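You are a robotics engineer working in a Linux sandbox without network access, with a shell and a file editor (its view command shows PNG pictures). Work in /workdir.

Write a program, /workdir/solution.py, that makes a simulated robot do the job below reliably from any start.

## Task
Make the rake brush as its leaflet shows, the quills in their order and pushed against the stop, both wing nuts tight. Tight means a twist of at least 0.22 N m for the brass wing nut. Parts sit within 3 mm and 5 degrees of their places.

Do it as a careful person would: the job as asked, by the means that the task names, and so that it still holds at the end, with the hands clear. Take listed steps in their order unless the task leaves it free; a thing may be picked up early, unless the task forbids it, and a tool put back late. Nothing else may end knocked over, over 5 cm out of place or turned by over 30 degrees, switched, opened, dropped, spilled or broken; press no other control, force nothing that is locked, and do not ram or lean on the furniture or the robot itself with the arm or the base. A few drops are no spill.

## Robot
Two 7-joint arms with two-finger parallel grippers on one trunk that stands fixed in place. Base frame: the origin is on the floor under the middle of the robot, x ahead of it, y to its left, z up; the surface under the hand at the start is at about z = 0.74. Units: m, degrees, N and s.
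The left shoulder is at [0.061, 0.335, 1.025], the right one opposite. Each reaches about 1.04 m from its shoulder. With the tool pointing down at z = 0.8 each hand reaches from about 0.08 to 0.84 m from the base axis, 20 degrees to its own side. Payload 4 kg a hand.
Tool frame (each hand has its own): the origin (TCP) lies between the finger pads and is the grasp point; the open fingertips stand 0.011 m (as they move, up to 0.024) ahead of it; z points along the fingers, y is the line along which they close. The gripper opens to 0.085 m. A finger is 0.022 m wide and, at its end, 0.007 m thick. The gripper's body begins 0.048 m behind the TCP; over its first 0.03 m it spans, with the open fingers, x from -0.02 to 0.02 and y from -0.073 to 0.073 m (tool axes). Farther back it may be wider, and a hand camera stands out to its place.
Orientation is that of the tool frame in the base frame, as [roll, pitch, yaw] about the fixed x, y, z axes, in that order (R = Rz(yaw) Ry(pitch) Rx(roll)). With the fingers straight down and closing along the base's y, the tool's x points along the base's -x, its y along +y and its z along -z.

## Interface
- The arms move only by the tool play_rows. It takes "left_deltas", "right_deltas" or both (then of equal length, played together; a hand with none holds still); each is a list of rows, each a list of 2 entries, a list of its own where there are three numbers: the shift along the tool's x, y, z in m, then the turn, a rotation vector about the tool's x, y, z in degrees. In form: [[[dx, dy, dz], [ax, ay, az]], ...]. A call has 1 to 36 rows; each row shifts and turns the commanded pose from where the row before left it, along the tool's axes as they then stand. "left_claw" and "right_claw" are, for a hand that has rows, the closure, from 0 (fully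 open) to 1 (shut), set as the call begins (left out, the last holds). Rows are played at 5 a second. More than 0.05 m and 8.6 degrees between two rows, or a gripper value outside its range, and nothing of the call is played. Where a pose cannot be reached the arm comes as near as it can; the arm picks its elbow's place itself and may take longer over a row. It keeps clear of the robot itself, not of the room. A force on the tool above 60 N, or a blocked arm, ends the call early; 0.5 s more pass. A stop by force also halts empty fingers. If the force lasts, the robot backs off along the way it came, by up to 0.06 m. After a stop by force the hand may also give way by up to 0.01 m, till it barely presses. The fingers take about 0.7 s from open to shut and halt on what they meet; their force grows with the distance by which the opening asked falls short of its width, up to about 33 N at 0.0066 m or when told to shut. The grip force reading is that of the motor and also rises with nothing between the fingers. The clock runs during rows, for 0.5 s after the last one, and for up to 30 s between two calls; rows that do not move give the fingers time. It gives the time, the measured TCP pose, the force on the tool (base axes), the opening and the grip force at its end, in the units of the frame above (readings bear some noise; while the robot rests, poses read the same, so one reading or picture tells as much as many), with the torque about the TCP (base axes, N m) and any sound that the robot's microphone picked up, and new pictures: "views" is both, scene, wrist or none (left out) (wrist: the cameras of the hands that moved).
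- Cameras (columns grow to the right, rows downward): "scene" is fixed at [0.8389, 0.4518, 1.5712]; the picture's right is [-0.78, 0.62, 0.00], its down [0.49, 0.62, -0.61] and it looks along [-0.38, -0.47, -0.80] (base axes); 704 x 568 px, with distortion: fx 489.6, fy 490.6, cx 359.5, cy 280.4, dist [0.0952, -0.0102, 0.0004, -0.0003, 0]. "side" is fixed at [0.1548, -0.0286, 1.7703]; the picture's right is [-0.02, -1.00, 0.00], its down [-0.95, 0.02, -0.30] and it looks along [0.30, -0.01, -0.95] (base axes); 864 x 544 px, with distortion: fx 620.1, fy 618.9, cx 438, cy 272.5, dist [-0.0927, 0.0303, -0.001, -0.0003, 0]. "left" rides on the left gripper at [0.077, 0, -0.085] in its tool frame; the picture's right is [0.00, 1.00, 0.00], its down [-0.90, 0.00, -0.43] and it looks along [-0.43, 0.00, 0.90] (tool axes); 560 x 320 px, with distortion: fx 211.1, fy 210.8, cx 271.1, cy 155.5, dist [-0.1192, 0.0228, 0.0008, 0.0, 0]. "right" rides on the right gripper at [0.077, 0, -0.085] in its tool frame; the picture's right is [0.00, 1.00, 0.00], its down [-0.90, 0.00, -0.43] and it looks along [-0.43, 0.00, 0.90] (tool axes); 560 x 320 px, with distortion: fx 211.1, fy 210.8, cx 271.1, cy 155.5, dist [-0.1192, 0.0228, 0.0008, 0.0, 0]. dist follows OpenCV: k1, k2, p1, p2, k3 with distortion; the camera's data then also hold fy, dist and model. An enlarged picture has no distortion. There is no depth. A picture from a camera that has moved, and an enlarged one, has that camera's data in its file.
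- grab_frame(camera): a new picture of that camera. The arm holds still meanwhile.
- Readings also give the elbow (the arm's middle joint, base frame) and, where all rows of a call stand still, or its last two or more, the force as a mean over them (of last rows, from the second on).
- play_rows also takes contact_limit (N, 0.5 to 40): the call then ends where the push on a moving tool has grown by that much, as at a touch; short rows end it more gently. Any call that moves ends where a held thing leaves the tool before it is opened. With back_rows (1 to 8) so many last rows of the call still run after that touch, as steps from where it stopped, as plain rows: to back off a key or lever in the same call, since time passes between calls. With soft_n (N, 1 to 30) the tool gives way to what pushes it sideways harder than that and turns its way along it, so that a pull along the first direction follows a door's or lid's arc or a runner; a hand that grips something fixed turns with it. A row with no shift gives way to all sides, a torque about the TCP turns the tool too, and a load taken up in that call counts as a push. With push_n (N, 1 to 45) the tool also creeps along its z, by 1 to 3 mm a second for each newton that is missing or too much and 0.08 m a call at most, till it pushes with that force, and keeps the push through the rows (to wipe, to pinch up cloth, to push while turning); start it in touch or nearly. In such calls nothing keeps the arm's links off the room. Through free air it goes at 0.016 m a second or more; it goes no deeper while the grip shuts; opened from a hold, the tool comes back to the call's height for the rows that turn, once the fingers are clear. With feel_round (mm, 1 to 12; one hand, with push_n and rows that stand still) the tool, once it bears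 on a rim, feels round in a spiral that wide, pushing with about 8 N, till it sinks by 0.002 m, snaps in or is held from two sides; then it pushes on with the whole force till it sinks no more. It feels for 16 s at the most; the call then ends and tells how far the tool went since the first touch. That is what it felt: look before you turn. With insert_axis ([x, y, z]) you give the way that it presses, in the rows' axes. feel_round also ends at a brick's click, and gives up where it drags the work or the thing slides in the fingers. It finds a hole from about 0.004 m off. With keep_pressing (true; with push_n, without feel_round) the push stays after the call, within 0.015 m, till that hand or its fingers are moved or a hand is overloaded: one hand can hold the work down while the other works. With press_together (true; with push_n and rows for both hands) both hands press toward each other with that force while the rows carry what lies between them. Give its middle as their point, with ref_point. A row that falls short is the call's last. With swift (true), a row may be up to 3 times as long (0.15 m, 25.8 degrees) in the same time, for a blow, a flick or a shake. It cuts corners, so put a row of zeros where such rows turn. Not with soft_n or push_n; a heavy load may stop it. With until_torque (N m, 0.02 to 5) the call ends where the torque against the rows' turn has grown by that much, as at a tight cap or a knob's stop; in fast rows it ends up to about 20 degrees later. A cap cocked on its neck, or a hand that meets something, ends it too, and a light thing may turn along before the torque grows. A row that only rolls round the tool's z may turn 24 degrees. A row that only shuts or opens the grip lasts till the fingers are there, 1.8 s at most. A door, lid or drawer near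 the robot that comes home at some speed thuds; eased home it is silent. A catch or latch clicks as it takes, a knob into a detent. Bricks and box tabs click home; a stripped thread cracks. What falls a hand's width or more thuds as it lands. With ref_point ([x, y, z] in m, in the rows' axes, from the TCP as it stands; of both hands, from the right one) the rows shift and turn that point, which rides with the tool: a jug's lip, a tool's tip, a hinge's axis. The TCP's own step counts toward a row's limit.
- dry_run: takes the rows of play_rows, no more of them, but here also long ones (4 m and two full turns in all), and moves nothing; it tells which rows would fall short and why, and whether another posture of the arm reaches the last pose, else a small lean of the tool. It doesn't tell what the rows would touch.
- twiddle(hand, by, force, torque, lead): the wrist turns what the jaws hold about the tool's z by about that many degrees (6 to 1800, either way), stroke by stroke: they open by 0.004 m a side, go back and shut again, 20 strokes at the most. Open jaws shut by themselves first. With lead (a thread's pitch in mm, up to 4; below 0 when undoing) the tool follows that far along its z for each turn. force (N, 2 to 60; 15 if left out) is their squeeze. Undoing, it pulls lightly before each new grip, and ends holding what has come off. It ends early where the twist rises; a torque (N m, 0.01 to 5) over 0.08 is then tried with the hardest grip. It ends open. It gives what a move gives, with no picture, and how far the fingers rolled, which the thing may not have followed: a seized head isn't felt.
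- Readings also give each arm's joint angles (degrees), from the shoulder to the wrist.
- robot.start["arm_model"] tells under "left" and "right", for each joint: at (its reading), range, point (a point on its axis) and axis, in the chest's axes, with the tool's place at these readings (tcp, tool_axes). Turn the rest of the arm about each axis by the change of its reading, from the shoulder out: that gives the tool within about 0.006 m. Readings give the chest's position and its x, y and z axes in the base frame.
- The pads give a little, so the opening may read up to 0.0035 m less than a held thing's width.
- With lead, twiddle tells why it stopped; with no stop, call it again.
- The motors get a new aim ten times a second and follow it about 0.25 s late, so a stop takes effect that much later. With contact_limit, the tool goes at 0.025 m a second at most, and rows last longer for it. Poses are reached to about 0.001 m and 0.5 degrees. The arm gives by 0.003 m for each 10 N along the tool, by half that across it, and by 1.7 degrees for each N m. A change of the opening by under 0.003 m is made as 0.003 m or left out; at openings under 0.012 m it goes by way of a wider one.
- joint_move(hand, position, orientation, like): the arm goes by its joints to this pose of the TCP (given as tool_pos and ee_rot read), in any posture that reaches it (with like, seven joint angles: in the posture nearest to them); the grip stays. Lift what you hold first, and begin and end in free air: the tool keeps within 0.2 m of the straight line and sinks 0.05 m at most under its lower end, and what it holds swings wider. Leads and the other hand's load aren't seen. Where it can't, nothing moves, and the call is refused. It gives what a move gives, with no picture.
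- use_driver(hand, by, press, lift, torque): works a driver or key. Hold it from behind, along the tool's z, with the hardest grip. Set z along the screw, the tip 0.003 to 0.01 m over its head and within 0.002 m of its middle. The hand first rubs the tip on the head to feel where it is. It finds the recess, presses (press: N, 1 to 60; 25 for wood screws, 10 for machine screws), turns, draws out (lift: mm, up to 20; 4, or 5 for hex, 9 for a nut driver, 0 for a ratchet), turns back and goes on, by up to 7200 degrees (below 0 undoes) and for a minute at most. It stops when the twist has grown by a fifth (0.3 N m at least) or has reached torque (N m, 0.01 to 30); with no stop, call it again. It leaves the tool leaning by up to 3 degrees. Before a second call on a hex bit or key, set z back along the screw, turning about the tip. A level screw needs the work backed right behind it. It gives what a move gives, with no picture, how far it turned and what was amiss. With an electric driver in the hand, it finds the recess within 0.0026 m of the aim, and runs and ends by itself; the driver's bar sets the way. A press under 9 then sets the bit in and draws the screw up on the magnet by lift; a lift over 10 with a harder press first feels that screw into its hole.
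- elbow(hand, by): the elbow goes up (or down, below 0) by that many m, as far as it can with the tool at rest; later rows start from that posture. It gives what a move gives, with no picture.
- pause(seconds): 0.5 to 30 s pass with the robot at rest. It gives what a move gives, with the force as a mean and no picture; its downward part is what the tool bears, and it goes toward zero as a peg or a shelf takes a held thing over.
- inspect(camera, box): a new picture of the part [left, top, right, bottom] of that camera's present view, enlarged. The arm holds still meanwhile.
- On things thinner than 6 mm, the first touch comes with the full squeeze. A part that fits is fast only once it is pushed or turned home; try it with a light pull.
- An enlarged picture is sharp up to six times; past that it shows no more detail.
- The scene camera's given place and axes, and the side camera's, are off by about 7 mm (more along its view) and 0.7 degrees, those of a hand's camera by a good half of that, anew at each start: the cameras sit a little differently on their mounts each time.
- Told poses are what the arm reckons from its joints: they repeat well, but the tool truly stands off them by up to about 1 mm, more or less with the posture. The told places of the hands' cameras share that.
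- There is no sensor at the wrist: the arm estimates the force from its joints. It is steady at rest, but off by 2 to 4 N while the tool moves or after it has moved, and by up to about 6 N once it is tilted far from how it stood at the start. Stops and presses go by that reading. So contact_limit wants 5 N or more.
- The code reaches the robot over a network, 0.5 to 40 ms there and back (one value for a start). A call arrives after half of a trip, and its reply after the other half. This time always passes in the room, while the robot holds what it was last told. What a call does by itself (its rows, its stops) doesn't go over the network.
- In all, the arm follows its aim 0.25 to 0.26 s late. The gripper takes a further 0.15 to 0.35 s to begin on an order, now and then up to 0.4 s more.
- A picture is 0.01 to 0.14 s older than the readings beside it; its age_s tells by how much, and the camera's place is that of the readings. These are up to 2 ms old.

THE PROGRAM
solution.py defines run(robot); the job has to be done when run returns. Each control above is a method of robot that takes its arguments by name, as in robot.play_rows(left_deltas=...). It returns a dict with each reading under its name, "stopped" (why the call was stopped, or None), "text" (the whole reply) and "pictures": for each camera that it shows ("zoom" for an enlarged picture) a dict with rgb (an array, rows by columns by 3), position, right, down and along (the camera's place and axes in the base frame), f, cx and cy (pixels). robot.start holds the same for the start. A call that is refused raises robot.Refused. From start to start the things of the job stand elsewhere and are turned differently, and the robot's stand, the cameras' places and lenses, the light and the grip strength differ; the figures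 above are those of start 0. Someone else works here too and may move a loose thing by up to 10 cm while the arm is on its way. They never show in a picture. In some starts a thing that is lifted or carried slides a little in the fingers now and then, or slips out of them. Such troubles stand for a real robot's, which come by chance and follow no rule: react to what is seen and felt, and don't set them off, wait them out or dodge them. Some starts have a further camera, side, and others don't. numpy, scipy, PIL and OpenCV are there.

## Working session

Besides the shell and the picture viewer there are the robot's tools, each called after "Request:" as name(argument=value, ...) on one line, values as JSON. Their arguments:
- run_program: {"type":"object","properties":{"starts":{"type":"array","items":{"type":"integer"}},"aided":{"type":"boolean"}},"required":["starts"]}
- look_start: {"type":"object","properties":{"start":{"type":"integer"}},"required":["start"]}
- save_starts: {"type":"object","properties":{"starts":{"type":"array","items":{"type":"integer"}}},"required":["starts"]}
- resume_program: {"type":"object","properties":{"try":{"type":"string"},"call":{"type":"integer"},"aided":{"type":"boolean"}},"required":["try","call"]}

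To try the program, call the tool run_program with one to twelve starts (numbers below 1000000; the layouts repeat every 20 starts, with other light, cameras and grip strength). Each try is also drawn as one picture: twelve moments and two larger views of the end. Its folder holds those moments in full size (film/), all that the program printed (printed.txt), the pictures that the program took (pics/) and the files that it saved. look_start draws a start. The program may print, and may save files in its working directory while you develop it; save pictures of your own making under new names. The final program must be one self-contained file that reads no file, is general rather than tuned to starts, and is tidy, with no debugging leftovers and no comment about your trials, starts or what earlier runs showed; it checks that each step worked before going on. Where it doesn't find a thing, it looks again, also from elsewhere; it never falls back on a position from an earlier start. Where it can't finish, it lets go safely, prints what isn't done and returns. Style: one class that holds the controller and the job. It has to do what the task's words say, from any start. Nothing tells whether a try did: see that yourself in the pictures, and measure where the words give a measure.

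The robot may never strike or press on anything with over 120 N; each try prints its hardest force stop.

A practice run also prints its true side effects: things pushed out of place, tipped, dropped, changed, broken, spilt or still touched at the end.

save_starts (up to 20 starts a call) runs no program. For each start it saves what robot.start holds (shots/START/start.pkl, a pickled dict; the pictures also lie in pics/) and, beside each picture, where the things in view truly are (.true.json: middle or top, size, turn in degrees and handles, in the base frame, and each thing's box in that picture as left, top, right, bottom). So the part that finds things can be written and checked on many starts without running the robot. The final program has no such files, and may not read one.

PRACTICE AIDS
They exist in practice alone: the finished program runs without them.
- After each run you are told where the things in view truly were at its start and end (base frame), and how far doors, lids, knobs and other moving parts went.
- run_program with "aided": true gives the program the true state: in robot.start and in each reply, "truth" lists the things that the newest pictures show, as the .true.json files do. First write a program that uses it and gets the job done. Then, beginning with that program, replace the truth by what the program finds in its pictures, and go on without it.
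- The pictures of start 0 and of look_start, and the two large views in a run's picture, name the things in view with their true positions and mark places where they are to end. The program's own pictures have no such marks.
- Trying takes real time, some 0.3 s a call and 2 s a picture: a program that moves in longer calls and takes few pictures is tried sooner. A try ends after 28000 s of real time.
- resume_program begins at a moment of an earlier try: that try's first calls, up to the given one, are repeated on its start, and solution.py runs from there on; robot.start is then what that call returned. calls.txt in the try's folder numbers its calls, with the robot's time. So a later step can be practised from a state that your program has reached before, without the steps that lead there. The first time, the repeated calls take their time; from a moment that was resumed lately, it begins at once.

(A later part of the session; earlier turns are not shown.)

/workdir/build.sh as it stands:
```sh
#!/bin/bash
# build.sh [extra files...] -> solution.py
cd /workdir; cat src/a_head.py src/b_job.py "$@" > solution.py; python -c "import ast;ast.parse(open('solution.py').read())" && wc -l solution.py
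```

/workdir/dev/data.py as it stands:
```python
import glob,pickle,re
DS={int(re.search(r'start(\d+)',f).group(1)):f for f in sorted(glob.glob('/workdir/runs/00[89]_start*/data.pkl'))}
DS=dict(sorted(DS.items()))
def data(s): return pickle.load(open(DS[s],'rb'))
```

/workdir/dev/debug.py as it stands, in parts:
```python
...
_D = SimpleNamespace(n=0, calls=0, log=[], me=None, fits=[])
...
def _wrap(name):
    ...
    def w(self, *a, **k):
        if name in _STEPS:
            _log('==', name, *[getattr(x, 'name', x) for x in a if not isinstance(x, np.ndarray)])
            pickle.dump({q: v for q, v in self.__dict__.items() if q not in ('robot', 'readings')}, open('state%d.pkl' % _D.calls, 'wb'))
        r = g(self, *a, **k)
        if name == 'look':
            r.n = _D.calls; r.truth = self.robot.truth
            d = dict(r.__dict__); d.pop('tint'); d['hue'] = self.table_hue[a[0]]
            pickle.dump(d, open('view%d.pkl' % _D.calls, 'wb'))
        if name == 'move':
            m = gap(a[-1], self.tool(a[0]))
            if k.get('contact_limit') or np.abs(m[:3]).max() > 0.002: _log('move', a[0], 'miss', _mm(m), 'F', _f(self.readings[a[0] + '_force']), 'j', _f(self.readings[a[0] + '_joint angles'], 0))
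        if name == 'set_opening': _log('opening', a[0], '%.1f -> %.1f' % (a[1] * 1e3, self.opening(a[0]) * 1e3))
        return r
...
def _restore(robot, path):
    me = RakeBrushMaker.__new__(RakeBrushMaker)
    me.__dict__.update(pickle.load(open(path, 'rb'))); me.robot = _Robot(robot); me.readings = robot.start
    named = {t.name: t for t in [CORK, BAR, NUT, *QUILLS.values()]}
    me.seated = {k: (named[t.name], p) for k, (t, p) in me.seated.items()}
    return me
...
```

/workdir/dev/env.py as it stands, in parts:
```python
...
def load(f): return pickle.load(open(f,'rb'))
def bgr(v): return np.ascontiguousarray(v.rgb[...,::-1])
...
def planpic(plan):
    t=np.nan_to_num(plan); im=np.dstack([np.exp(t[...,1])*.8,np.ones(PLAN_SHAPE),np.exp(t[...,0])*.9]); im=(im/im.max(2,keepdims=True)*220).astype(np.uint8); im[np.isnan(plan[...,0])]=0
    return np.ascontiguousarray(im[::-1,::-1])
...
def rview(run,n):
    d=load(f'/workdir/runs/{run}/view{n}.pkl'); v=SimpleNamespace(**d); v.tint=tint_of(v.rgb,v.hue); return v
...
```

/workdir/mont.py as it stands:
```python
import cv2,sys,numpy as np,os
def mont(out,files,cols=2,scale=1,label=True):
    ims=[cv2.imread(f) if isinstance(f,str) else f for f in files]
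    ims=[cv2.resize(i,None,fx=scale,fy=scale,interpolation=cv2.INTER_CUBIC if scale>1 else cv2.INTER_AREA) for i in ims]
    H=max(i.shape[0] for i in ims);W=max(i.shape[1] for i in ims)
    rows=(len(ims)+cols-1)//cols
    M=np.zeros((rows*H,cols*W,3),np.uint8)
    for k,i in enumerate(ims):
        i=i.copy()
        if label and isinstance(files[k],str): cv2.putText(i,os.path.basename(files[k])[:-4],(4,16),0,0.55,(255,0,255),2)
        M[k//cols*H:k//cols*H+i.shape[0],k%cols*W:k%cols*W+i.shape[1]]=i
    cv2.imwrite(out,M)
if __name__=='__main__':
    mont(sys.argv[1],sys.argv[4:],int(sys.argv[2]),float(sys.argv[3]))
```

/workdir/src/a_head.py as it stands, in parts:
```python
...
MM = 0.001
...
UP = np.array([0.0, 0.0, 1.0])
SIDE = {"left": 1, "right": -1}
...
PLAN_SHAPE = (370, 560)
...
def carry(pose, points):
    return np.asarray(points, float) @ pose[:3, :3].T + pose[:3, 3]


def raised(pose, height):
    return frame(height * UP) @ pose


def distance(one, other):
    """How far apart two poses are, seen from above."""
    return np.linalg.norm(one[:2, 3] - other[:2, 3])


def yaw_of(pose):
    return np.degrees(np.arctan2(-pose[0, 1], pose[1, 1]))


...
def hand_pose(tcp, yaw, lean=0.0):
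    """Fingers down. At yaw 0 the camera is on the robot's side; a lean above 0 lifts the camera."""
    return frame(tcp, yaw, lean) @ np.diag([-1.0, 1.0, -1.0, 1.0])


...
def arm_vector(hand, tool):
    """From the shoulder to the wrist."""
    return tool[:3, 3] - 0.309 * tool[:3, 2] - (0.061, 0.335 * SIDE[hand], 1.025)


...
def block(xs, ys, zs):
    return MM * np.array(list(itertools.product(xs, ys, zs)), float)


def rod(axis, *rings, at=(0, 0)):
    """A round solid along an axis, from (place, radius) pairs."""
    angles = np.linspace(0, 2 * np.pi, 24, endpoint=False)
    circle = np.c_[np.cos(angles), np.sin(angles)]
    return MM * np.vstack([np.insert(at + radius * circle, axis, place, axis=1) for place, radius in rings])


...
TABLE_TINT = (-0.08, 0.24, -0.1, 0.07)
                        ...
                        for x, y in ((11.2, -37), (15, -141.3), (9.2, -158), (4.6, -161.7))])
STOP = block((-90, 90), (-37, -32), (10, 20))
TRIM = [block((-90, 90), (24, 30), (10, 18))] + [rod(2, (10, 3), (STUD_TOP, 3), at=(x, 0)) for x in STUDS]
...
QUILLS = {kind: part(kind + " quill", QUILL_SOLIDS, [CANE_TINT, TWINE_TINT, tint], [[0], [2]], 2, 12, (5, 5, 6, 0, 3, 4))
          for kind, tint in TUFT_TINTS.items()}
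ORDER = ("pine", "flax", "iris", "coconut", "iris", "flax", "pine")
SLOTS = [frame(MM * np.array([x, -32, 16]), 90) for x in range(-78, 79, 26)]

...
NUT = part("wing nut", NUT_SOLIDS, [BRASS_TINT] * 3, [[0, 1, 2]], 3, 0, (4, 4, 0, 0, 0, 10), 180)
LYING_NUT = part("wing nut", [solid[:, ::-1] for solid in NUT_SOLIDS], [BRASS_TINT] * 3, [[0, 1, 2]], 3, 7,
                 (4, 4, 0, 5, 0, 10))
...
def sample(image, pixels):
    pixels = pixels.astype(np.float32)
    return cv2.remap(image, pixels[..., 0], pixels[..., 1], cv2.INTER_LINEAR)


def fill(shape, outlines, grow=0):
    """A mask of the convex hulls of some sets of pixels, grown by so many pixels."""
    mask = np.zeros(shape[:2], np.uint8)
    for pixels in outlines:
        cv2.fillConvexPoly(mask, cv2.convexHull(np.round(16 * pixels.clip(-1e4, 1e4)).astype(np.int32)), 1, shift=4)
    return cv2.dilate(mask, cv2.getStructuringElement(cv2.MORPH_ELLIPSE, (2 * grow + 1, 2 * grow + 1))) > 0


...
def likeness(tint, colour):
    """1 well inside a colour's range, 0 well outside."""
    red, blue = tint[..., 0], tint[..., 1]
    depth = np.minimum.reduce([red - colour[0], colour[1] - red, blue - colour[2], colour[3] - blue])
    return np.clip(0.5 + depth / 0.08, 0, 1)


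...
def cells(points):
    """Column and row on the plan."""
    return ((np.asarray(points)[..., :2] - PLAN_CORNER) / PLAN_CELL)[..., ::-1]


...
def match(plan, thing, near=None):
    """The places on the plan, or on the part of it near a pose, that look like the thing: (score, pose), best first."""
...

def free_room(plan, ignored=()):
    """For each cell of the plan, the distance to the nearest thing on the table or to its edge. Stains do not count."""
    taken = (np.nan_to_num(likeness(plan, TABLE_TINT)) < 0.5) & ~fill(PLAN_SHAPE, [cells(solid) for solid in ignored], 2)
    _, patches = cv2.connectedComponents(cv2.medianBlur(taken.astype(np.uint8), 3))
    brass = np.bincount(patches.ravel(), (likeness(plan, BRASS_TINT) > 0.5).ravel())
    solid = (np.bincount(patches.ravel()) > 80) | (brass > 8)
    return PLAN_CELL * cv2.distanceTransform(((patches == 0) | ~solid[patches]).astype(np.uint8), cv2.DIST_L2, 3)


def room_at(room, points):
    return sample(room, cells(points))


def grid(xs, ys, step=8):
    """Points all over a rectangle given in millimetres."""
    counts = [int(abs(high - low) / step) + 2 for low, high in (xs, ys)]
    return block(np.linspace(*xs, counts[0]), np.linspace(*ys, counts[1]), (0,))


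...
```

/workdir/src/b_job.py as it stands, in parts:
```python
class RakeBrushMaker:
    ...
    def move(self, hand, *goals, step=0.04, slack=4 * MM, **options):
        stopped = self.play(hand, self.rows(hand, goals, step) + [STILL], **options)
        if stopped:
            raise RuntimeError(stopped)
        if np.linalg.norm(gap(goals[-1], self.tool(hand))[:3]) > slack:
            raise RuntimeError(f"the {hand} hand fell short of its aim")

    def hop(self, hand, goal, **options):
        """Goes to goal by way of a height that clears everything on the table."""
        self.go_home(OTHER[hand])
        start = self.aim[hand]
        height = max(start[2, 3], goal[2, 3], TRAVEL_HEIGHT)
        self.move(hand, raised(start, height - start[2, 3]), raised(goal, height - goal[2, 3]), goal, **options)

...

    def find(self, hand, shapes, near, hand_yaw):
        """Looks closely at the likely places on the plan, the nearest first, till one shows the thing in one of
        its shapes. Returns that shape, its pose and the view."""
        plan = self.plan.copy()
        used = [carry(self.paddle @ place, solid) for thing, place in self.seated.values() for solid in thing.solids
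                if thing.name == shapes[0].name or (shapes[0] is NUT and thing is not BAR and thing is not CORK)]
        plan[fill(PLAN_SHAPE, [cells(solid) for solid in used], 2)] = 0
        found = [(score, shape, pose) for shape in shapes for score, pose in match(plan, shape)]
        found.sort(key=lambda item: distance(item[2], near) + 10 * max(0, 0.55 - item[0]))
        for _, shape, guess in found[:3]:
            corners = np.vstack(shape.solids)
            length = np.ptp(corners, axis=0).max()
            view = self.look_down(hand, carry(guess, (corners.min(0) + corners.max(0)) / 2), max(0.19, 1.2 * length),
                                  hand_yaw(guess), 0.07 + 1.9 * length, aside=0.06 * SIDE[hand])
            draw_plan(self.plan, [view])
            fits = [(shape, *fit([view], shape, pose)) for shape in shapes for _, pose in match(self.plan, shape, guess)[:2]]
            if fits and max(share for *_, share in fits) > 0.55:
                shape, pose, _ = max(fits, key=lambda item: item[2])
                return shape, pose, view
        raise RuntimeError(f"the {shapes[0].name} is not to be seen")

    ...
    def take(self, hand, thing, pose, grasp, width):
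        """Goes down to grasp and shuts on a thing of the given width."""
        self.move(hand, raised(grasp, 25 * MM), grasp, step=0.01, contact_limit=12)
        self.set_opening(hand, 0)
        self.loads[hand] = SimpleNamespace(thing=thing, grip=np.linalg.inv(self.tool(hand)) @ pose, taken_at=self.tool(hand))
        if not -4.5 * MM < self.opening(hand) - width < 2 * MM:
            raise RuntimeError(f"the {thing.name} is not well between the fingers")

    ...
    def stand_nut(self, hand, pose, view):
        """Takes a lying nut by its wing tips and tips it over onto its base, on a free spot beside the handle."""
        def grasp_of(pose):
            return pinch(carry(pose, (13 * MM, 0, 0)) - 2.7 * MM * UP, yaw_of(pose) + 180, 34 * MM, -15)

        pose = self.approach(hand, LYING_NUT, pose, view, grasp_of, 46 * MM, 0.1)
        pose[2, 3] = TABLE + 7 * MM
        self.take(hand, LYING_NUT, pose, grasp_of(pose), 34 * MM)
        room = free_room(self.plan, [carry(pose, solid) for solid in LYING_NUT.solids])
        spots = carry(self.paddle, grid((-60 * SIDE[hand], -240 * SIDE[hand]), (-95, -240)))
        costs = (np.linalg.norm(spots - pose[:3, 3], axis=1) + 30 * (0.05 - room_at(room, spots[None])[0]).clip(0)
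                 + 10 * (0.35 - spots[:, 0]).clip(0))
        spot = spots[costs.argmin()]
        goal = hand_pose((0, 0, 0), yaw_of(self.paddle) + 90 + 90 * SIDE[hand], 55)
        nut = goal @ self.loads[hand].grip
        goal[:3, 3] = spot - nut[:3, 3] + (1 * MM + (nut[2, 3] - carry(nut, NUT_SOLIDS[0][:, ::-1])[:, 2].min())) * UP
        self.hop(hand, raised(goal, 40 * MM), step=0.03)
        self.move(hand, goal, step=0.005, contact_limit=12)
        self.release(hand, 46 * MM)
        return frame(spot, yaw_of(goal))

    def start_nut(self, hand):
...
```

Request:
run_program(starts=[0])

```text
start 0: the program ran to its end; ended at 291 s after 166 calls; force stops 0; side effects: none; picture: runs/012_start0/film.png
truly, at the start (base frame, m): rake brush paddle middle [0.496, -0.022, 0.764], turned -100.0 degrees; pine needle quill middle [0.471, -0.282, 0.752], turned -2.0 degrees; flax quill middle [0.622, -0.287, 0.752], turned -2.0 degrees; iris leaf quill middle [0.395, -0.28, 0.752], turned -2.0 degrees; coconut fibre quill middle [0.584, -0.286, 0.752], turned -2.0 degrees; iris leaf quill middle [0.508, -0.284, 0.752], turned -2.0 degrees; flax quill middle [0.434, -0.281, 0.752], turned 178.0 degrees; pine needle quill middle [0.548, -0.285, 0.752], turned 178.0 degrees; cork strip middle [0.481, 0.167, 0.755], turned 5.0 degrees; red clamp bar middle [0.612, 0.309, 0.746], turned -177.0 degrees; brass wing nut middle [0.345, 0.052, 0.747], turned 160.0 degrees; brass wing nut middle [0.34, -0.024, 0.747], turned 81.0 degrees; quill rest middle [0.51, -0.257, 0.745], turned -92.0 degrees; bar rest middle [0.479, 0.194, 0.746], turned -85.0 degrees; purple paint pan middle [0.557, -0.498, 0.748], turned -90.0 degrees; black paint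 pan middle [0.619, -0.498, 0.748], turned -90.0 degrees
truly, at the end (base frame, m): rake brush paddle middle [0.478, -0.019, 0.764], turned -100.0 degrees; pine needle quill middle [0.559, -0.113, 0.756], turned -100.0 degrees; flax quill middle [0.564, -0.087, 0.756], turned -100.0 degrees; iris leaf quill middle [0.568, -0.061, 0.756], turned -99.0 degrees; coconut fibre quill middle [0.573, -0.036, 0.756], turned -100.0 degrees; iris leaf quill middle [0.578, -0.011, 0.756], turned -100.0 degrees; flax quill middle [0.582, 0.014, 0.756], turned -101.0 degrees; pine needle quill middle [0.587, 0.041, 0.756], turned -100.0 degrees; cork strip middle [0.541, -0.031, 0.765], turned -100.0 degrees; red clamp bar middle [0.541, -0.031, 0.774], turned 80.0 degrees; brass wing nut middle [0.345, 0.052, 0.747], turned 160.0 degrees; brass wing nut middle [0.34, -0.024, 0.747], turned 81.0 degrees; bar rest middle [0.479, 0.194, 0.746], turned -85.0 degrees; purple paint pan middle [0.557, -0.498, 0.748], turned -90.0 degrees; brown paint pan middle [0.557, -0.558, 0.748], turned -90.0 degrees; red paint pan middle [0.557, -0.618, 0.748], turned -90.0 degrees
quill 0 [ 0.8  0.7  0.   0.   0.  -0.8]
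quill 1 [ 1.2  0.5  0.   0.   0.  -0.5]
quill 2 [ 1.1  0.9  0.   0.   0.  -0.3]
quill 3 [1.1 0.4 0.  0.  0.  0.1]
quill 4 [ 1.3 -0.5  0.   0.   0.   0.9]
quill 5 [ 1.1 -0.5  0.   0.   0.   0.7]
quill 6 [ 1.2 -0.4  0.   0.   0.   0.4]
cork strip 0.7741935483870968 [ 0.3  0.1  0.4  0.  -0.1 -0. ]
red clamp bar 1.0 [-0.5 -0.   0.   0.  -0.6  0. ]
Setback: the wing nut is not to be seen
Traceback (most recent call last):
  File "solution.py", line 885, in run
    _main(robot)
    ~~~~~^^^^^^^
  File "solution.py", line 891, in _main
    RakeBrushMaker(_Robot(robot)).run()
    ~~~~~~~~~~~~~~~~~~~~~~~~~~~~~~~~~^^
  File "solution.py", line 811, in run
    self.attempt(self.start_nut, "left")
    ~~~~~~~~~~~~^^^^^^^^^^^^^^^^^^^^^^^^
  File "solution.py", line 799, in attempt
    return step(*arguments)
  File "solution.py", line 864, in w
    r = g(self, *a, **k)
  File "solution.py", line 769, in start_nut
    shape, pose, view = self.find(hand, [NUT, LYING_NUT], near, lambda pose: 180)
                        ~~~~~~~~~^^^^^^^^^^^^^^^^^^^^^^^^^^^^^^^^^^^^^^^^^^^^^^^^
  File "solution.py", line 609, in find
    raise RuntimeError(f"the {shapes[0].name} is not to be seen")
RuntimeError: the wing nut is not to be seen
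```

```bash
cd /workdir; grep STOP runs/012_start0/log.txt; sed -n '/start_nut/,$p' runs/012_start0/log.txt | cut -c1-190
```

```text
[160] == start_nut left
```

```bash
cd /workdir && cat > dev/t16.py <<'EOF'
exec(open('/workdir/dev/env.py').read())
run='012_start0'; o=[bgr(rview(run,n)) for n in (162,164,166)]
class RakeBrushMaker: pass
st=load(f'/workdir/runs/{run}/state160.pkl'); plan=st['plan']; o.append(planpic(plan))
for sh in (NUT,LYING_NUT):
    print([(round(float(s),2),np.round(p[:2,3],3).tolist()) for s,p in match(plan,sh)][:30])
mont('/workdir/v/a.png',o,2)
EOF
python dev/t16.py
```

```text
[(0.7, [0.632, 0.004]), (0.68, [0.34, -0.026]), (0.66, [0.344, 0.052]), (0.66, [0.594, -0.094]), (0.66, [0.556, -0.086]), (0.66, [0.618, -0.096]), (0.61, [0.582, 0.042]), (0.59, [0.578, 0.016]), (0.57, [0.406, 0.164]), (0.57, [0.57, -0.008]), (0.56, [0.55, -0.11]), (0.56, [0.57, -0.036]), (0.56, [0.564, -0.06]), (0.53, [0.518, 0.0]), (0.5, [0.506, -0.076]), (0.5, [0.5, -0.104]), (0.49, [0.524, 0.026]), (0.49, [0.514, -0.026]), (0.49, [0.528, 0.052]), (0.48, [0.48, -0.236]), (0.46, [0.438, 0.004]), (0.41, [0.774, 0.072]), (0.41, [0.506, -0.046]), (0.41, [0.744, -0.012]), (0.4, [0.478, -0.294]), (0.4, [0.744, 0.006]), (0.37, [0.78, -0.114]), (0.36, [0.616, -0.548]), (0.33, [0.824, 0.132]), (0.31, [0.788, -0.164])]
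[(0.81, [0.334, -0.026]), (0.78, [0.342, 0.046]), (0.72, [0.626, 0.016]), (0.7, [0.61, -0.086]), (0.7, [0.626, -0.002]), (0.68, [0.608, -0.106]), (0.6, [0.4, 0.15]), (0.6, [0.398, 0.17]), (0.52, [0.56, -0.094]), (0.52, [0.582, 0.036]), (0.47, [0.576, 0.01]), (0.44, [0.504, -0.032]), (0.43, [0.57, -0.016]), (0.43, [0.566, -0.052]), (0.43, [0.494, -0.084]), (0.42, [0.514, -0.09]), (0.41, [0.516, 0.042]), (0.4, [0.472, -0.238]), (0.39, [0.528, -0.012]), (0.39, [0.506, -0.008]), (0.38, [0.512, 0.018]), (0.38, [0.488, -0.234]), (0.36, [0.524, -0.036]), (0.36, [0.536, 0.044]), (0.35, [0.498, -0.06]), (0.35, [0.442, 0.012]), (0.32, [0.754, -0.01])]
```

View /workdir/v/a.png

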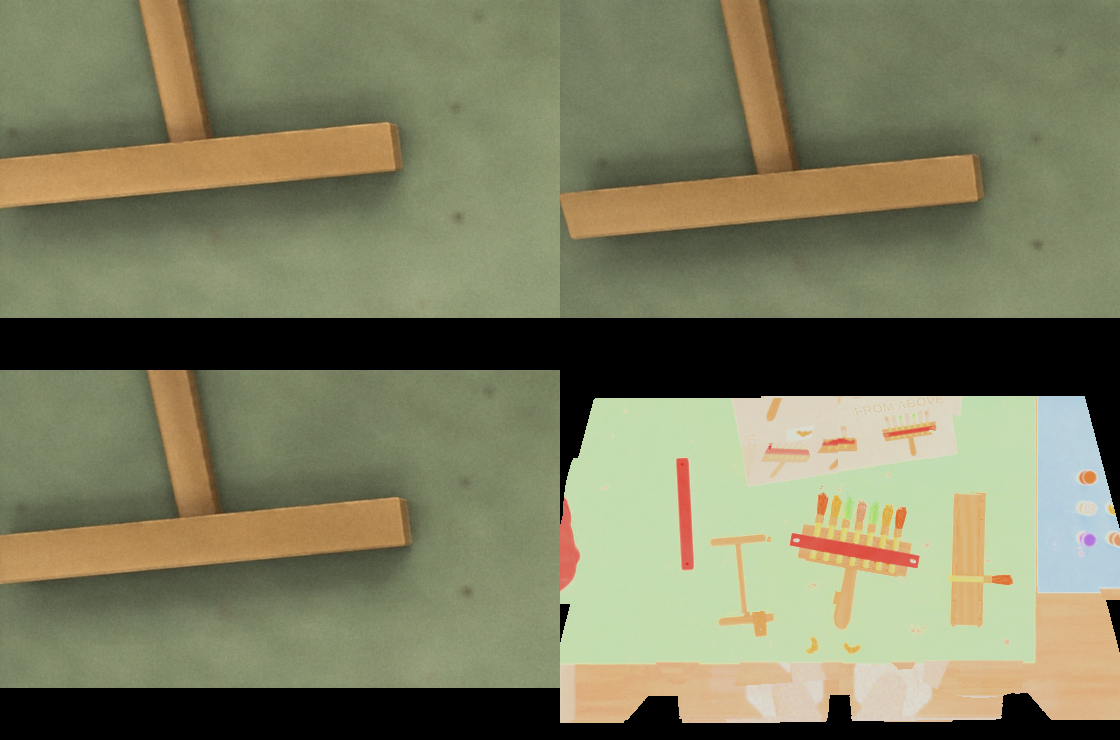

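```bash
cd /workdir && python - <<'EOF'
s=open('src/a_head.py').read()
s=s.replace("[x, -32, 16]","[x, -31.3, 16]").replace("(-37, -32), (10, 20)","(-37, -31.5), (10, 20)")
s=s.replace('''def free_room(''','''def erase(plan, solids):
    plan[fill(PLAN_SHAPE, [cells(solid) for solid in solids], 2)] = 0


def clutter(plan, pose):
    """How much of a small ring around a pose is not bare table."""
    ring = carry(pose, rod(2, (0, 28)))
    return 1 - np.nan_to_num(likeness(sample(plan, cells(ring)[None]), TABLE_TINT)).mean()


def free_room(''')
s=s.replace('''def raised(pose''','''def placed(thing, pose):
    return [carry(pose, solid) for solid in thing.solids]


def raised(pose''')
open('src/a_head.py','w').write(s)
s=open('src/b_job.py').read()
old=s[s.index("    def find(self"):s.index("            corners = np.vstack")]
new='''    def find(self, hand, shapes, near, hand_yaw):
        """Looks closely at the likely places on the plan, the nearest first, till one shows the thing in one of
        its shapes. Returns that shape, its pose and the view."""
        small = shapes[0] is NUT
        plan = self.plan.copy()
        for thing, place in self.seated.values():
            if thing is shapes[0] or (small and thing in QUILLS.values()):
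                erase(plan, placed(thing, self.paddle @ place))
        found = [(distance(pose, near) + 10 * max(0, 0.55 - score) + 0.5 * small * clutter(plan, pose), shape, pose)
                 for shape in shapes for score, pose in match(plan, shape)]
        for _ in range(3):
            if not found:
                break
            _, shape, guess = min(found, key=lambda item: item[0])
            found = [item for item in found if distance(item[2], guess) > 20 * MM]
'''
s=s.replace(old,new)
s=s.replace('''        if not -4.5 * MM < self.opening''','''        erase(self.plan, placed(thing, pose))
        if not -4.5 * MM < self.opening''')
s=s.replace("thing in QUILLS.values()","thing.name.endswith(\"quill\")")
open('src/b_job.py','w').write(s)
EOF
cat > dev/r1.py <<'EOF'
def _main(robot):
    me=_restore(robot,'/workdir/runs/012_start0/state160.pkl'); _D.calls=160
    erase(me.plan,[block((380,430),(150,180),(0,))])
    me.start_nut('left')
EOF
./build.sh dev/debug.py dev/r1.py; sed -n 158,163p runs/012_start0/calls.txt
```

```text
915 solution.py
158 282.2 s play_rows
159 285.7 s play_rows
160 285.7 s inspect
161 288.3 s play_rows
162 288.3 s inspect
163 289.7 s play_rows
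```

Request:
resume_program(try="012_start0", call=160, aided=true)

```text
start 0: the program ran to its end; ended at 306 s after 7 calls; force stops 0; side effects: rake nut is still touched; picture: runs/013_start0/film.png
truly, at the start (base frame, m): rake brush paddle middle [0.496, -0.022, 0.764], turned -100.0 degrees; pine needle quill middle [0.471, -0.282, 0.752], turned -2.0 degrees; flax quill middle [0.622, -0.287, 0.752], turned -2.0 degrees; iris leaf quill middle [0.395, -0.28, 0.752], turned -2.0 degrees; coconut fibre quill middle [0.584, -0.286, 0.752], turned -2.0 degrees; iris leaf quill middle [0.508, -0.284, 0.752], turned -2.0 degrees; flax quill middle [0.434, -0.281, 0.752], turned 178.0 degrees; pine needle quill middle [0.548, -0.285, 0.752], turned 178.0 degrees; cork strip middle [0.481, 0.167, 0.755], turned 5.0 degrees; red clamp bar middle [0.612, 0.309, 0.746], turned -177.0 degrees; brass wing nut middle [0.345, 0.052, 0.747], turned 160.0 degrees; brass wing nut middle [0.34, -0.024, 0.747], turned 81.0 degrees; quill rest middle [0.51, -0.257, 0.745], turned -92.0 degrees; bar rest middle [0.479, 0.194, 0.746], turned -85.0 degrees; purple paint pan middle [0.557, -0.498, 0.748], turned -90.0 degrees; black paint pan middle [0.619, -0.498, 0.748], turned -90.0 degrees
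truly, at the end (base frame, m): rake brush paddle middle [0.478, -0.019, 0.764], turned -100.0 degrees; pine needle quill middle [0.559, -0.113, 0.756], turned -100.0 degrees; flax quill middle [0.564, -0.087, 0.756], turned -100.0 degrees; iris leaf quill middle [0.568, -0.061, 0.756], turned -99.0 degrees; coconut fibre quill middle [0.573, -0.036, 0.756], turned -100.0 degrees; iris leaf quill middle [0.578, -0.011, 0.756], turned -100.0 degrees; flax quill middle [0.582, 0.014, 0.756], turned -101.0 degrees; pine needle quill middle [0.587, 0.041, 0.756], turned -100.0 degrees; cork strip middle [0.541, -0.031, 0.765], turned -100.0 degrees; red clamp bar middle [0.541, -0.031, 0.774], turned 80.0 degrees; brass wing nut middle [0.364, 0.064, 0.81], turned 40.0 degrees; brass wing nut middle [0.34, -0.024, 0.747], turned 81.0 degrees; bar rest middle [0.479, 0.194, 0.746], turned -85.0 degrees; purple paint pan middle [0.557, -0.498, 0.748], turned -90.0 degrees; brown paint pan middle [0.557, -0.558, 0.748], turned -90.0 degrees; red paint pan middle [0.557, -0.618, 0.748], turned -90.0 degrees
5, in _main
    me.start_nut('left')
    ~~~~~~~~~~~~^^^^^^^^
  File "solution.py", line 884, in w
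    r = g(self, *a, **k)
  File "solution.py", line 791, in start_nut
    spot = self.stand_nut(hand, pose, view)
  File "solution.py", line 884, in w
    r = g(self, *a, **k)
  File "solution.py", line 782, in stand_nut
    self.hop(hand, raised(goal, 40 * MM), step=0.03)
    ~~~~~~~~^^^^^^^^^^^^^^^^^^^^^^^^^^^^^^^^^^^^^^^^
  File "solution.py", line 517, in hop
    self.move(hand, raised(start, height - start[2, 3]), raised(goal, height - goal[2, 3]), goal, **options)
    ~~~~~~~~~^^^^^^^^^^^^^^^^^^^^^^^^^^^^^^^^^^^^^^^^^^^^^^^^^^^^^^^^^^^^^^^^^^^^^^^^^^^^^^^^^^^^^^^^^^^^^^^
  File "solution.py", line 884, in w
    r = g(self, *a, **k)
  File "solution.py", line 510, in move
    raise RuntimeError(f"the {hand} hand fell short of its aim")
RuntimeError: the left hand fell short of its aim
```

```bash
cd /workdir; d=$(ls -d runs/* | tail -1); echo $d; cat $d/log.txt | cut -c1-190
```

```text
runs/013_start0
[160] == start_nut left
[162] fit001 wing nut views [162] share 0.28 d 2.5 0.2 0.0 0.0 0.0 6.8 at 343.5 50.0 0.0 yaw 56.8 lean 0.0
[162] fit002 wing nut views [162] share 0.91 d 1.2 -1.7 0.0 -2.4 0.0 9.2 at 340.1 44.2 7.0 yaw 69.2 lean -0.2
[162] == stand_nut left namespace(hand='left', rgb=array([[[139, 150, 116],
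        [136, 145, 114],
        [138, 151, 118],
        ...,
        [ 89,  95,  71],
        [ 93, 101,  76],
        [ 95, 103,  79]],

       [[135, 147, 111],
        [138, 146, 114],
        [143, 153, 120],
        ...,
        [ 92,  96,  73],
        [ 95, 102,  77],
        [ 94, 103,  78]],

       [[131, 140, 108],
        [136, 144, 112],
        [138, 148, 114],
        ...,
        [ 90,  93,  72],
        [ 92,  97,  75],
        [ 93, 102,  78]],

       ...,

       [[169, 133,  94],
        [167, 130,  91],
        [166, 130,  89],
        ...,
        [ 98,  90,  80],
        [ 95,  86,  77],
        [ 96,  88,  82]],

       [[167, 132,  91],
        [167, 133,  93],
        [166, 133,  91],
        ...,
        [ 97,  90,  81],
        [ 96,  89,  80],
        [ 95,  89,  81]],

       [[168, 134,  91],
        [164, 131,  90],
        [163, 130,  87],
        ...,
        [101,  94,  87],
        [ 97,  91,  82],
        [ 94,  85,  79]]], shape=(318, 560, 3), dtype=uint8), tint=array([[[-0.001 ,  0.007 ],
        [ 0.0041,  0.0172],
        [-0.0083,  0.0146],
        ...,
        [ 0.0126, -0.0138],
        [-0.0028, -0.012 ],
        [-0.0088, -0.0055]],

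       [[-0.0007,  0.0004],
        [ 0.0081,  0.0131],
        [ 0.001 ,  0.0149],
        ...,
        [ 0.0227, -0.0042],
        [ 0.0038, -0.0076],
        [-0.0095, -0.0067]],

       [[ 0.0059,  0.0064],
        [ 0.0087,  0.0099],
        [ 0.0034,  0.0098],
        ...,
        [ 0.0283,  0.0096],
        [ 0.0134,  0.0083],
        [-0.0061,  0.0034]],

       ...,

       [[ 0.3068, -0.0862],
        [ 0.3077, -0.0922],
        [ 0.3048, -0.105 ],
        ...,
        [ 0.1515,  0.1487],
        [ 0.1557,  0.1569],
        [ 0.1527,  0.1741]],

       [[ 0.2974, -0.0973],
        [ 0.2949, -0.0961],
        [ 0.2908, -0.1075],
        ...,
        [ 0.1465,  0.1583],
        [ 0.144 ,  0.1586],
        [ 0.1428,  0.1675]],

       [[ 0.2923, -0.1076],
        [ 0.2905, -0.1054],
        [ 0.289 , -0.1179],
        ...,
        [ 0.141 ,  0.1674],
        [ 0.1394,  0.1633],
        [ 0.1484,  0.1721]]], shape=(318, 560, 2), dtype=float32), told=array([[-0.0003, -0.9639, -0.2662,  0.342 ],
       [-1.    ,  0.0012, -0.0032, -0.0071],
       [ 0.0035,  0.2662, -0.9639,  0.9392],
       [ 0.    ,  0.    ,  0.    ,  1.    ]]), pose=array([[ 0.0045, -0.9657, -0.2596,  0.3441],
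       [-1.    , -0.003 , -0.0062, -0.0075],
       [ 0.0052,  0.2596, -0.9657,  0.9363],
       [ 0.    ,  0.    ,  0.    ,  1.    ]]), f=675.3, tool=array([[ 0.9848, -0.0006,  0.1736,  0.2822],
       [ 0.    , -1.    , -0.0035, -0.0079],
       [ 0.1736,  0.0034, -0.9848,  0.8422],
       [ 0.    ,  0.    ,  0.    ,  1.    ]]), centre=array([524.4, 345.4]), opening=0.0848, n=162, truth=[{'name': 'rake brush paddle', 'centre': [0.478, -0.019, 0.764], 'size': [0.224, 0.1
[164] fit003 wing nut views [162, 164] share 0.75 d -0.4 -1.0 1.4 1.0 0.0 1.4 at 340.8 43.5 8.5 yaw 70.6 lean -0.2
[165] move left miss 0.2 0.2 -0.5 0.1 0.2 0.2 F 1.0 1.0 0.8 j 51 39 27 122 -62 36 -44
[166] opening left 0.0 -> 34.0
```

```bash
cd /workdir; sed -i "s/if not isinstance(x, np.ndarray)\])/if isinstance(x, (str, int)) or hasattr(x, 'name')])/" dev/debug.py; grep -v '^right\|^chest' runs/013_start0/text.txt | sed -n '/^\[166\]/,$p' | cut -c1-500; cd runs/013_start0; python ../../mont.py /workdir/v/a.png 2 1 fit002.jpg fit003.jpg $(ls film/* | tail -2)
```

```text
[166] play_rows {'left_deltas': 1, 'left_claw': 1.0} 
 clock: 295.9
left_tool_pos: [0.3475, 0.0616, 0.7672]
left_ee_rot: [179.9, 14.8, 70.4]
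left_force: [1.0, 1.0, 0.8]
left_mean force: [0.99, 0.95, 0.79]
left_ft_torque: [-0.27, 0.09, 0.03]
left_opening: 0.034
left_grasp_force: 33.0
left_joint angles: [50.8, 39.4, 26.9, 122.3, -62.4, 35.9, -43.8]
left_elbow: [0.2351, 0.1252, 1.348]
left joints allow a turn about the tool's z of: [340.0, -140.0]
[167] play_rows {'left_deltas': 29} 
 clock: 305.7
left_tool_pos: [0.3586, 0.0703, 0.8304]
left_ee_rot: [179.6, -34.4, -50.0]
left_force: [0.3, 0.2, 0.8]
left_ft_torque: [-0.2, 0.08, -0.06]
left_opening: 0.034
left_grasp_force: 32.6
left_joint angles: [-14.7, 68.3, -86.3, 145.2, 116.9, 66.7, -91.9]
left_elbow: [0.4329, 0.4391, 1.1859]
left hand out of reach, approached as far as the arm can: row 21 (row 21: joint 4 at its end (1 is at the shoulder); short by 0.002 m and 8.0 degrees)
left joints allow a turn about the tool's z of: [290.0, -90.0]
```

View /workdir/v/a.png

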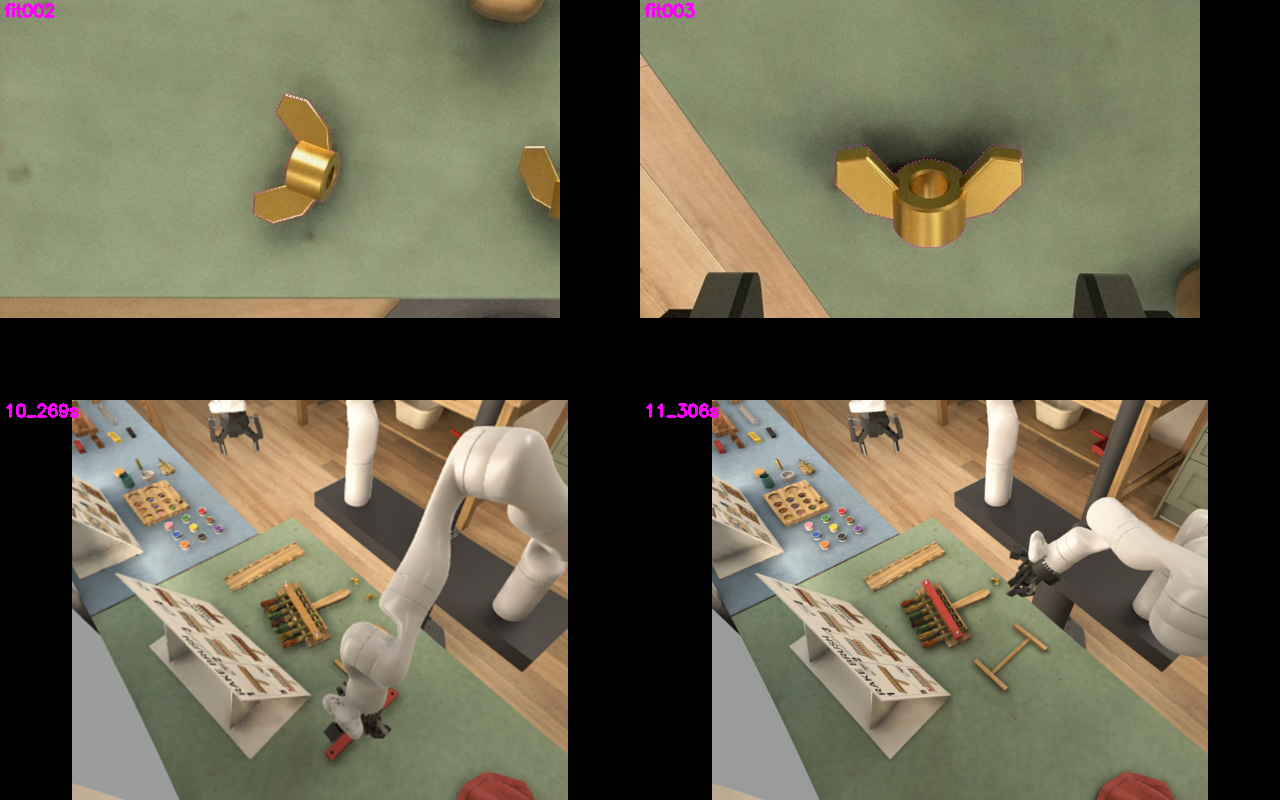

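```bash
cd /workdir && python - <<'EOF'
s=open('src/b_job.py').read()
old=s[s.index("        spots = carry(self.paddle"):s.index("        self.move(hand, goal, step=0.005, contact_limit=12)")]
new='''        yaw = yaw_of(self.paddle) + 90 + 90 * SIDE[hand]
        spots = carry(self.paddle, grid((-60 * SIDE[hand], -240 * SIDE[hand]), (-95, -240)))
        cramped = np.array([0.33 - np.linalg.norm(arm_vector(hand, hand_pose(spot, yaw, 55))) for spot in spots])
        costs = (np.linalg.norm(spots - pose[:3, 3], axis=1) + 30 * (0.05 - room_at(room, spots[None])[0]).clip(0)
                 + 10 * cramped.clip(0))
        spot = spots[costs.argmin()]
        goal = hand_pose((0, 0, 0), yaw, 55)
        nut = goal @ self.loads[hand].grip
        goal[:3, 3] = spot - nut[:3, 3] + (1 * MM + nut[2, 3] - placed(LYING_NUT, nut)[0][:, 2].min()) * UP
        self.hop(hand, hand_pose(spot + 0.08 * UP, yaw), step=0.03)
        self.move(hand, raised(goal, 30 * MM), step=0.03)
'''
s=s.replace(old,new)
open('src/b_job.py','w').write(s)
EOF
./build.sh dev/debug.py dev/r1.py; cat > last.sh <<'EOF'
#!/bin/bash
cd /workdir; d=$(ls -d runs/* | tail -1); echo $d $(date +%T); cat $d/log.txt | cut -c1-${1:-190}
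EOF
chmod +x last.sh
```

```text
918 solution.py
```

Request:
resume_program(try="012_start0", call=160, aided=true)

```text
start 0: the program ran to its end; ended at 325 s after 25 calls; force stops 0; side effects: rake nut is still touched; picture: runs/014_start0/film.png
truly, at the start (base frame, m): rake brush paddle middle [0.496, -0.022, 0.764], turned -100.0 degrees; pine needle quill middle [0.471, -0.282, 0.752], turned -2.0 degrees; flax quill middle [0.622, -0.287, 0.752], turned -2.0 degrees; iris leaf quill middle [0.395, -0.28, 0.752], turned -2.0 degrees; coconut fibre quill middle [0.584, -0.286, 0.752], turned -2.0 degrees; iris leaf quill middle [0.508, -0.284, 0.752], turned -2.0 degrees; flax quill middle [0.434, -0.281, 0.752], turned 178.0 degrees; pine needle quill middle [0.548, -0.285, 0.752], turned 178.0 degrees; cork strip middle [0.481, 0.167, 0.755], turned 5.0 degrees; red clamp bar middle [0.612, 0.309, 0.746], turned -177.0 degrees; brass wing nut middle [0.345, 0.052, 0.747], turned 160.0 degrees; brass wing nut middle [0.34, -0.024, 0.747], turned 81.0 degrees; quill rest middle [0.51, -0.257, 0.745], turned -92.0 degrees; bar rest middle [0.479, 0.194, 0.746], turned -85.0 degrees; purple paint pan middle [0.557, -0.498, 0.748], turned -90.0 degrees; black paint pan middle [0.619, -0.498, 0.748], turned -90.0 degrees
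truly, at the end (base frame, m): rake brush paddle middle [0.478, -0.019, 0.764], turned -100.0 degrees; pine needle quill middle [0.559, -0.113, 0.756], turned -100.0 degrees; flax quill middle [0.564, -0.087, 0.756], turned -100.0 degrees; iris leaf quill middle [0.568, -0.061, 0.756], turned -99.0 degrees; coconut fibre quill middle [0.573, -0.036, 0.756], turned -100.0 degrees; iris leaf quill middle [0.578, -0.011, 0.756], turned -100.0 degrees; flax quill middle [0.582, 0.014, 0.756], turned -101.0 degrees; pine needle quill middle [0.587, 0.041, 0.756], turned -100.0 degrees; cork strip middle [0.541, -0.031, 0.765], turned -100.0 degrees; red clamp bar middle [0.541, -0.031, 0.774], turned 80.0 degrees; brass wing nut middle [0.559, 0.067, 0.8], turned 79.0 degrees; brass wing nut middle [0.34, -0.024, 0.747], turned 81.0 degrees; bar rest middle [0.479, 0.194, 0.746], turned -85.0 degrees; rake brush leaflet middle [0.795, -0.012, 0.873], turned -81.0 degrees; purple paint pan middle [0.557, -0.498, 0.748], turned -90.0 degrees; brown paint pan middle [0.557, -0.558, 0.748], turned -90.0 degrees
```

```bash
cd /workdir; ./last.sh
```

```text
runs/014_start0 06:11:02
[160] == start_nut left
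[162] fit001 wing nut views [162] share 0.25 d 2.1 0.2 0.0 0.0 0.0 6.8 at 343.2 49.7 0.0 yaw 56.8 lean 0.0
[162] fit002 wing nut views [162] share 0.89 d 1.9 0.7 0.0 -2.0 -0.0 -0.8 at 340.0 44.0 7.0 yaw 69.2 lean 0.0
[162] == stand_nut left
[164] fit003 wing nut views [162, 164] share 0.70 d -0.3 -1.1 1.0 0.6 -0.0 1.5 at 340.8 43.4 8.0 yaw 70.6 lean -0.0
[165] move left miss 0.5 0.5 -0.3 -0.1 0.1 0.1 F 1.3 1.3 1.3 j 50 39 26 122 -62 36 -44
[166] opening left 0.0 -> 34.0
[169] move left miss -0.1 -0.0 0.2 0.2 0.1 -0.3 F -0.2 1.5 0.3 j -35 75 -52 124 -11 12 117
[170] opening left 46.0 -> 46.4
[175] fit004 wing nut views [175] share 0.76 d -0.2 -1.6 0.0 0.0 0.0 -0.0 at 357.5 63.5 0.0 yaw 80.0 lean 0.0
[175] fit005 wing nut views [175] share 0.17 d 0.6 -1.0 0.0 1.0 0.0 2.8 at 349.2 61.8 7.0 yaw 52.8 lean 0.0
[175] fit006 wing nut views [175] share 0.15 d 0.9 3.2 0.0 0.7 0.0 -5.8 at 357.2 69.1 7.0 yaw -95.8 lean -0.0
[177] fit007 wing nut views [175, 177] share 0.76 d 0.0 0.6 1.3 0.0 0.0 0.0 at 356.9 63.7 1.3 yaw 80.0 lean 0.0
[178] move left miss -0.3 0.4 0.3 -0.1 0.0 -0.2 F -0.5 2.5 2.5 j 38 38 -6 115 8 27 51
[179] opening left 0.0 -> 34.0
[181] fit008 wing nut views [181] share 0.88 d 2.7 0.4 0.0 -0.0 -0.0 1.1 at 554.4 67.5 61.8 yaw 170.9 lean 0.1
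[181] fit009 paddle views [181] share 0.98 d 0.1 -0.7 0.0 0.0 0.0 0.3 at 538.9 -30.6 0.0 yaw -99.8 lean 0.0
[182] move left miss 0.7 0.8 -0.3 0.1 0.0 -0.1 F -0.1 1.3 1.8 j 37 47 17 79 -15 56 -6
[183] fit010 wing nut views [183] share 0.87 d -0.3 -0.0 0.0 0.0 -0.0 0.1 at 556.8 67.0 52.3 yaw 170.4 lean -0.0
[183] fit011 paddle views [183] share 0.98 d 0.0 0.3 0.0 0.0 0.0 -0.0 at 539.2 -30.7 0.0 yaw -99.8 lean 0.0
[184] move left miss -0.1 0.2 -0.5 0.1 -0.0 0.2 F 0.1 1.6 1.5 j 37 47 16 79 -15 56 -6
[185] == fit_nut
```

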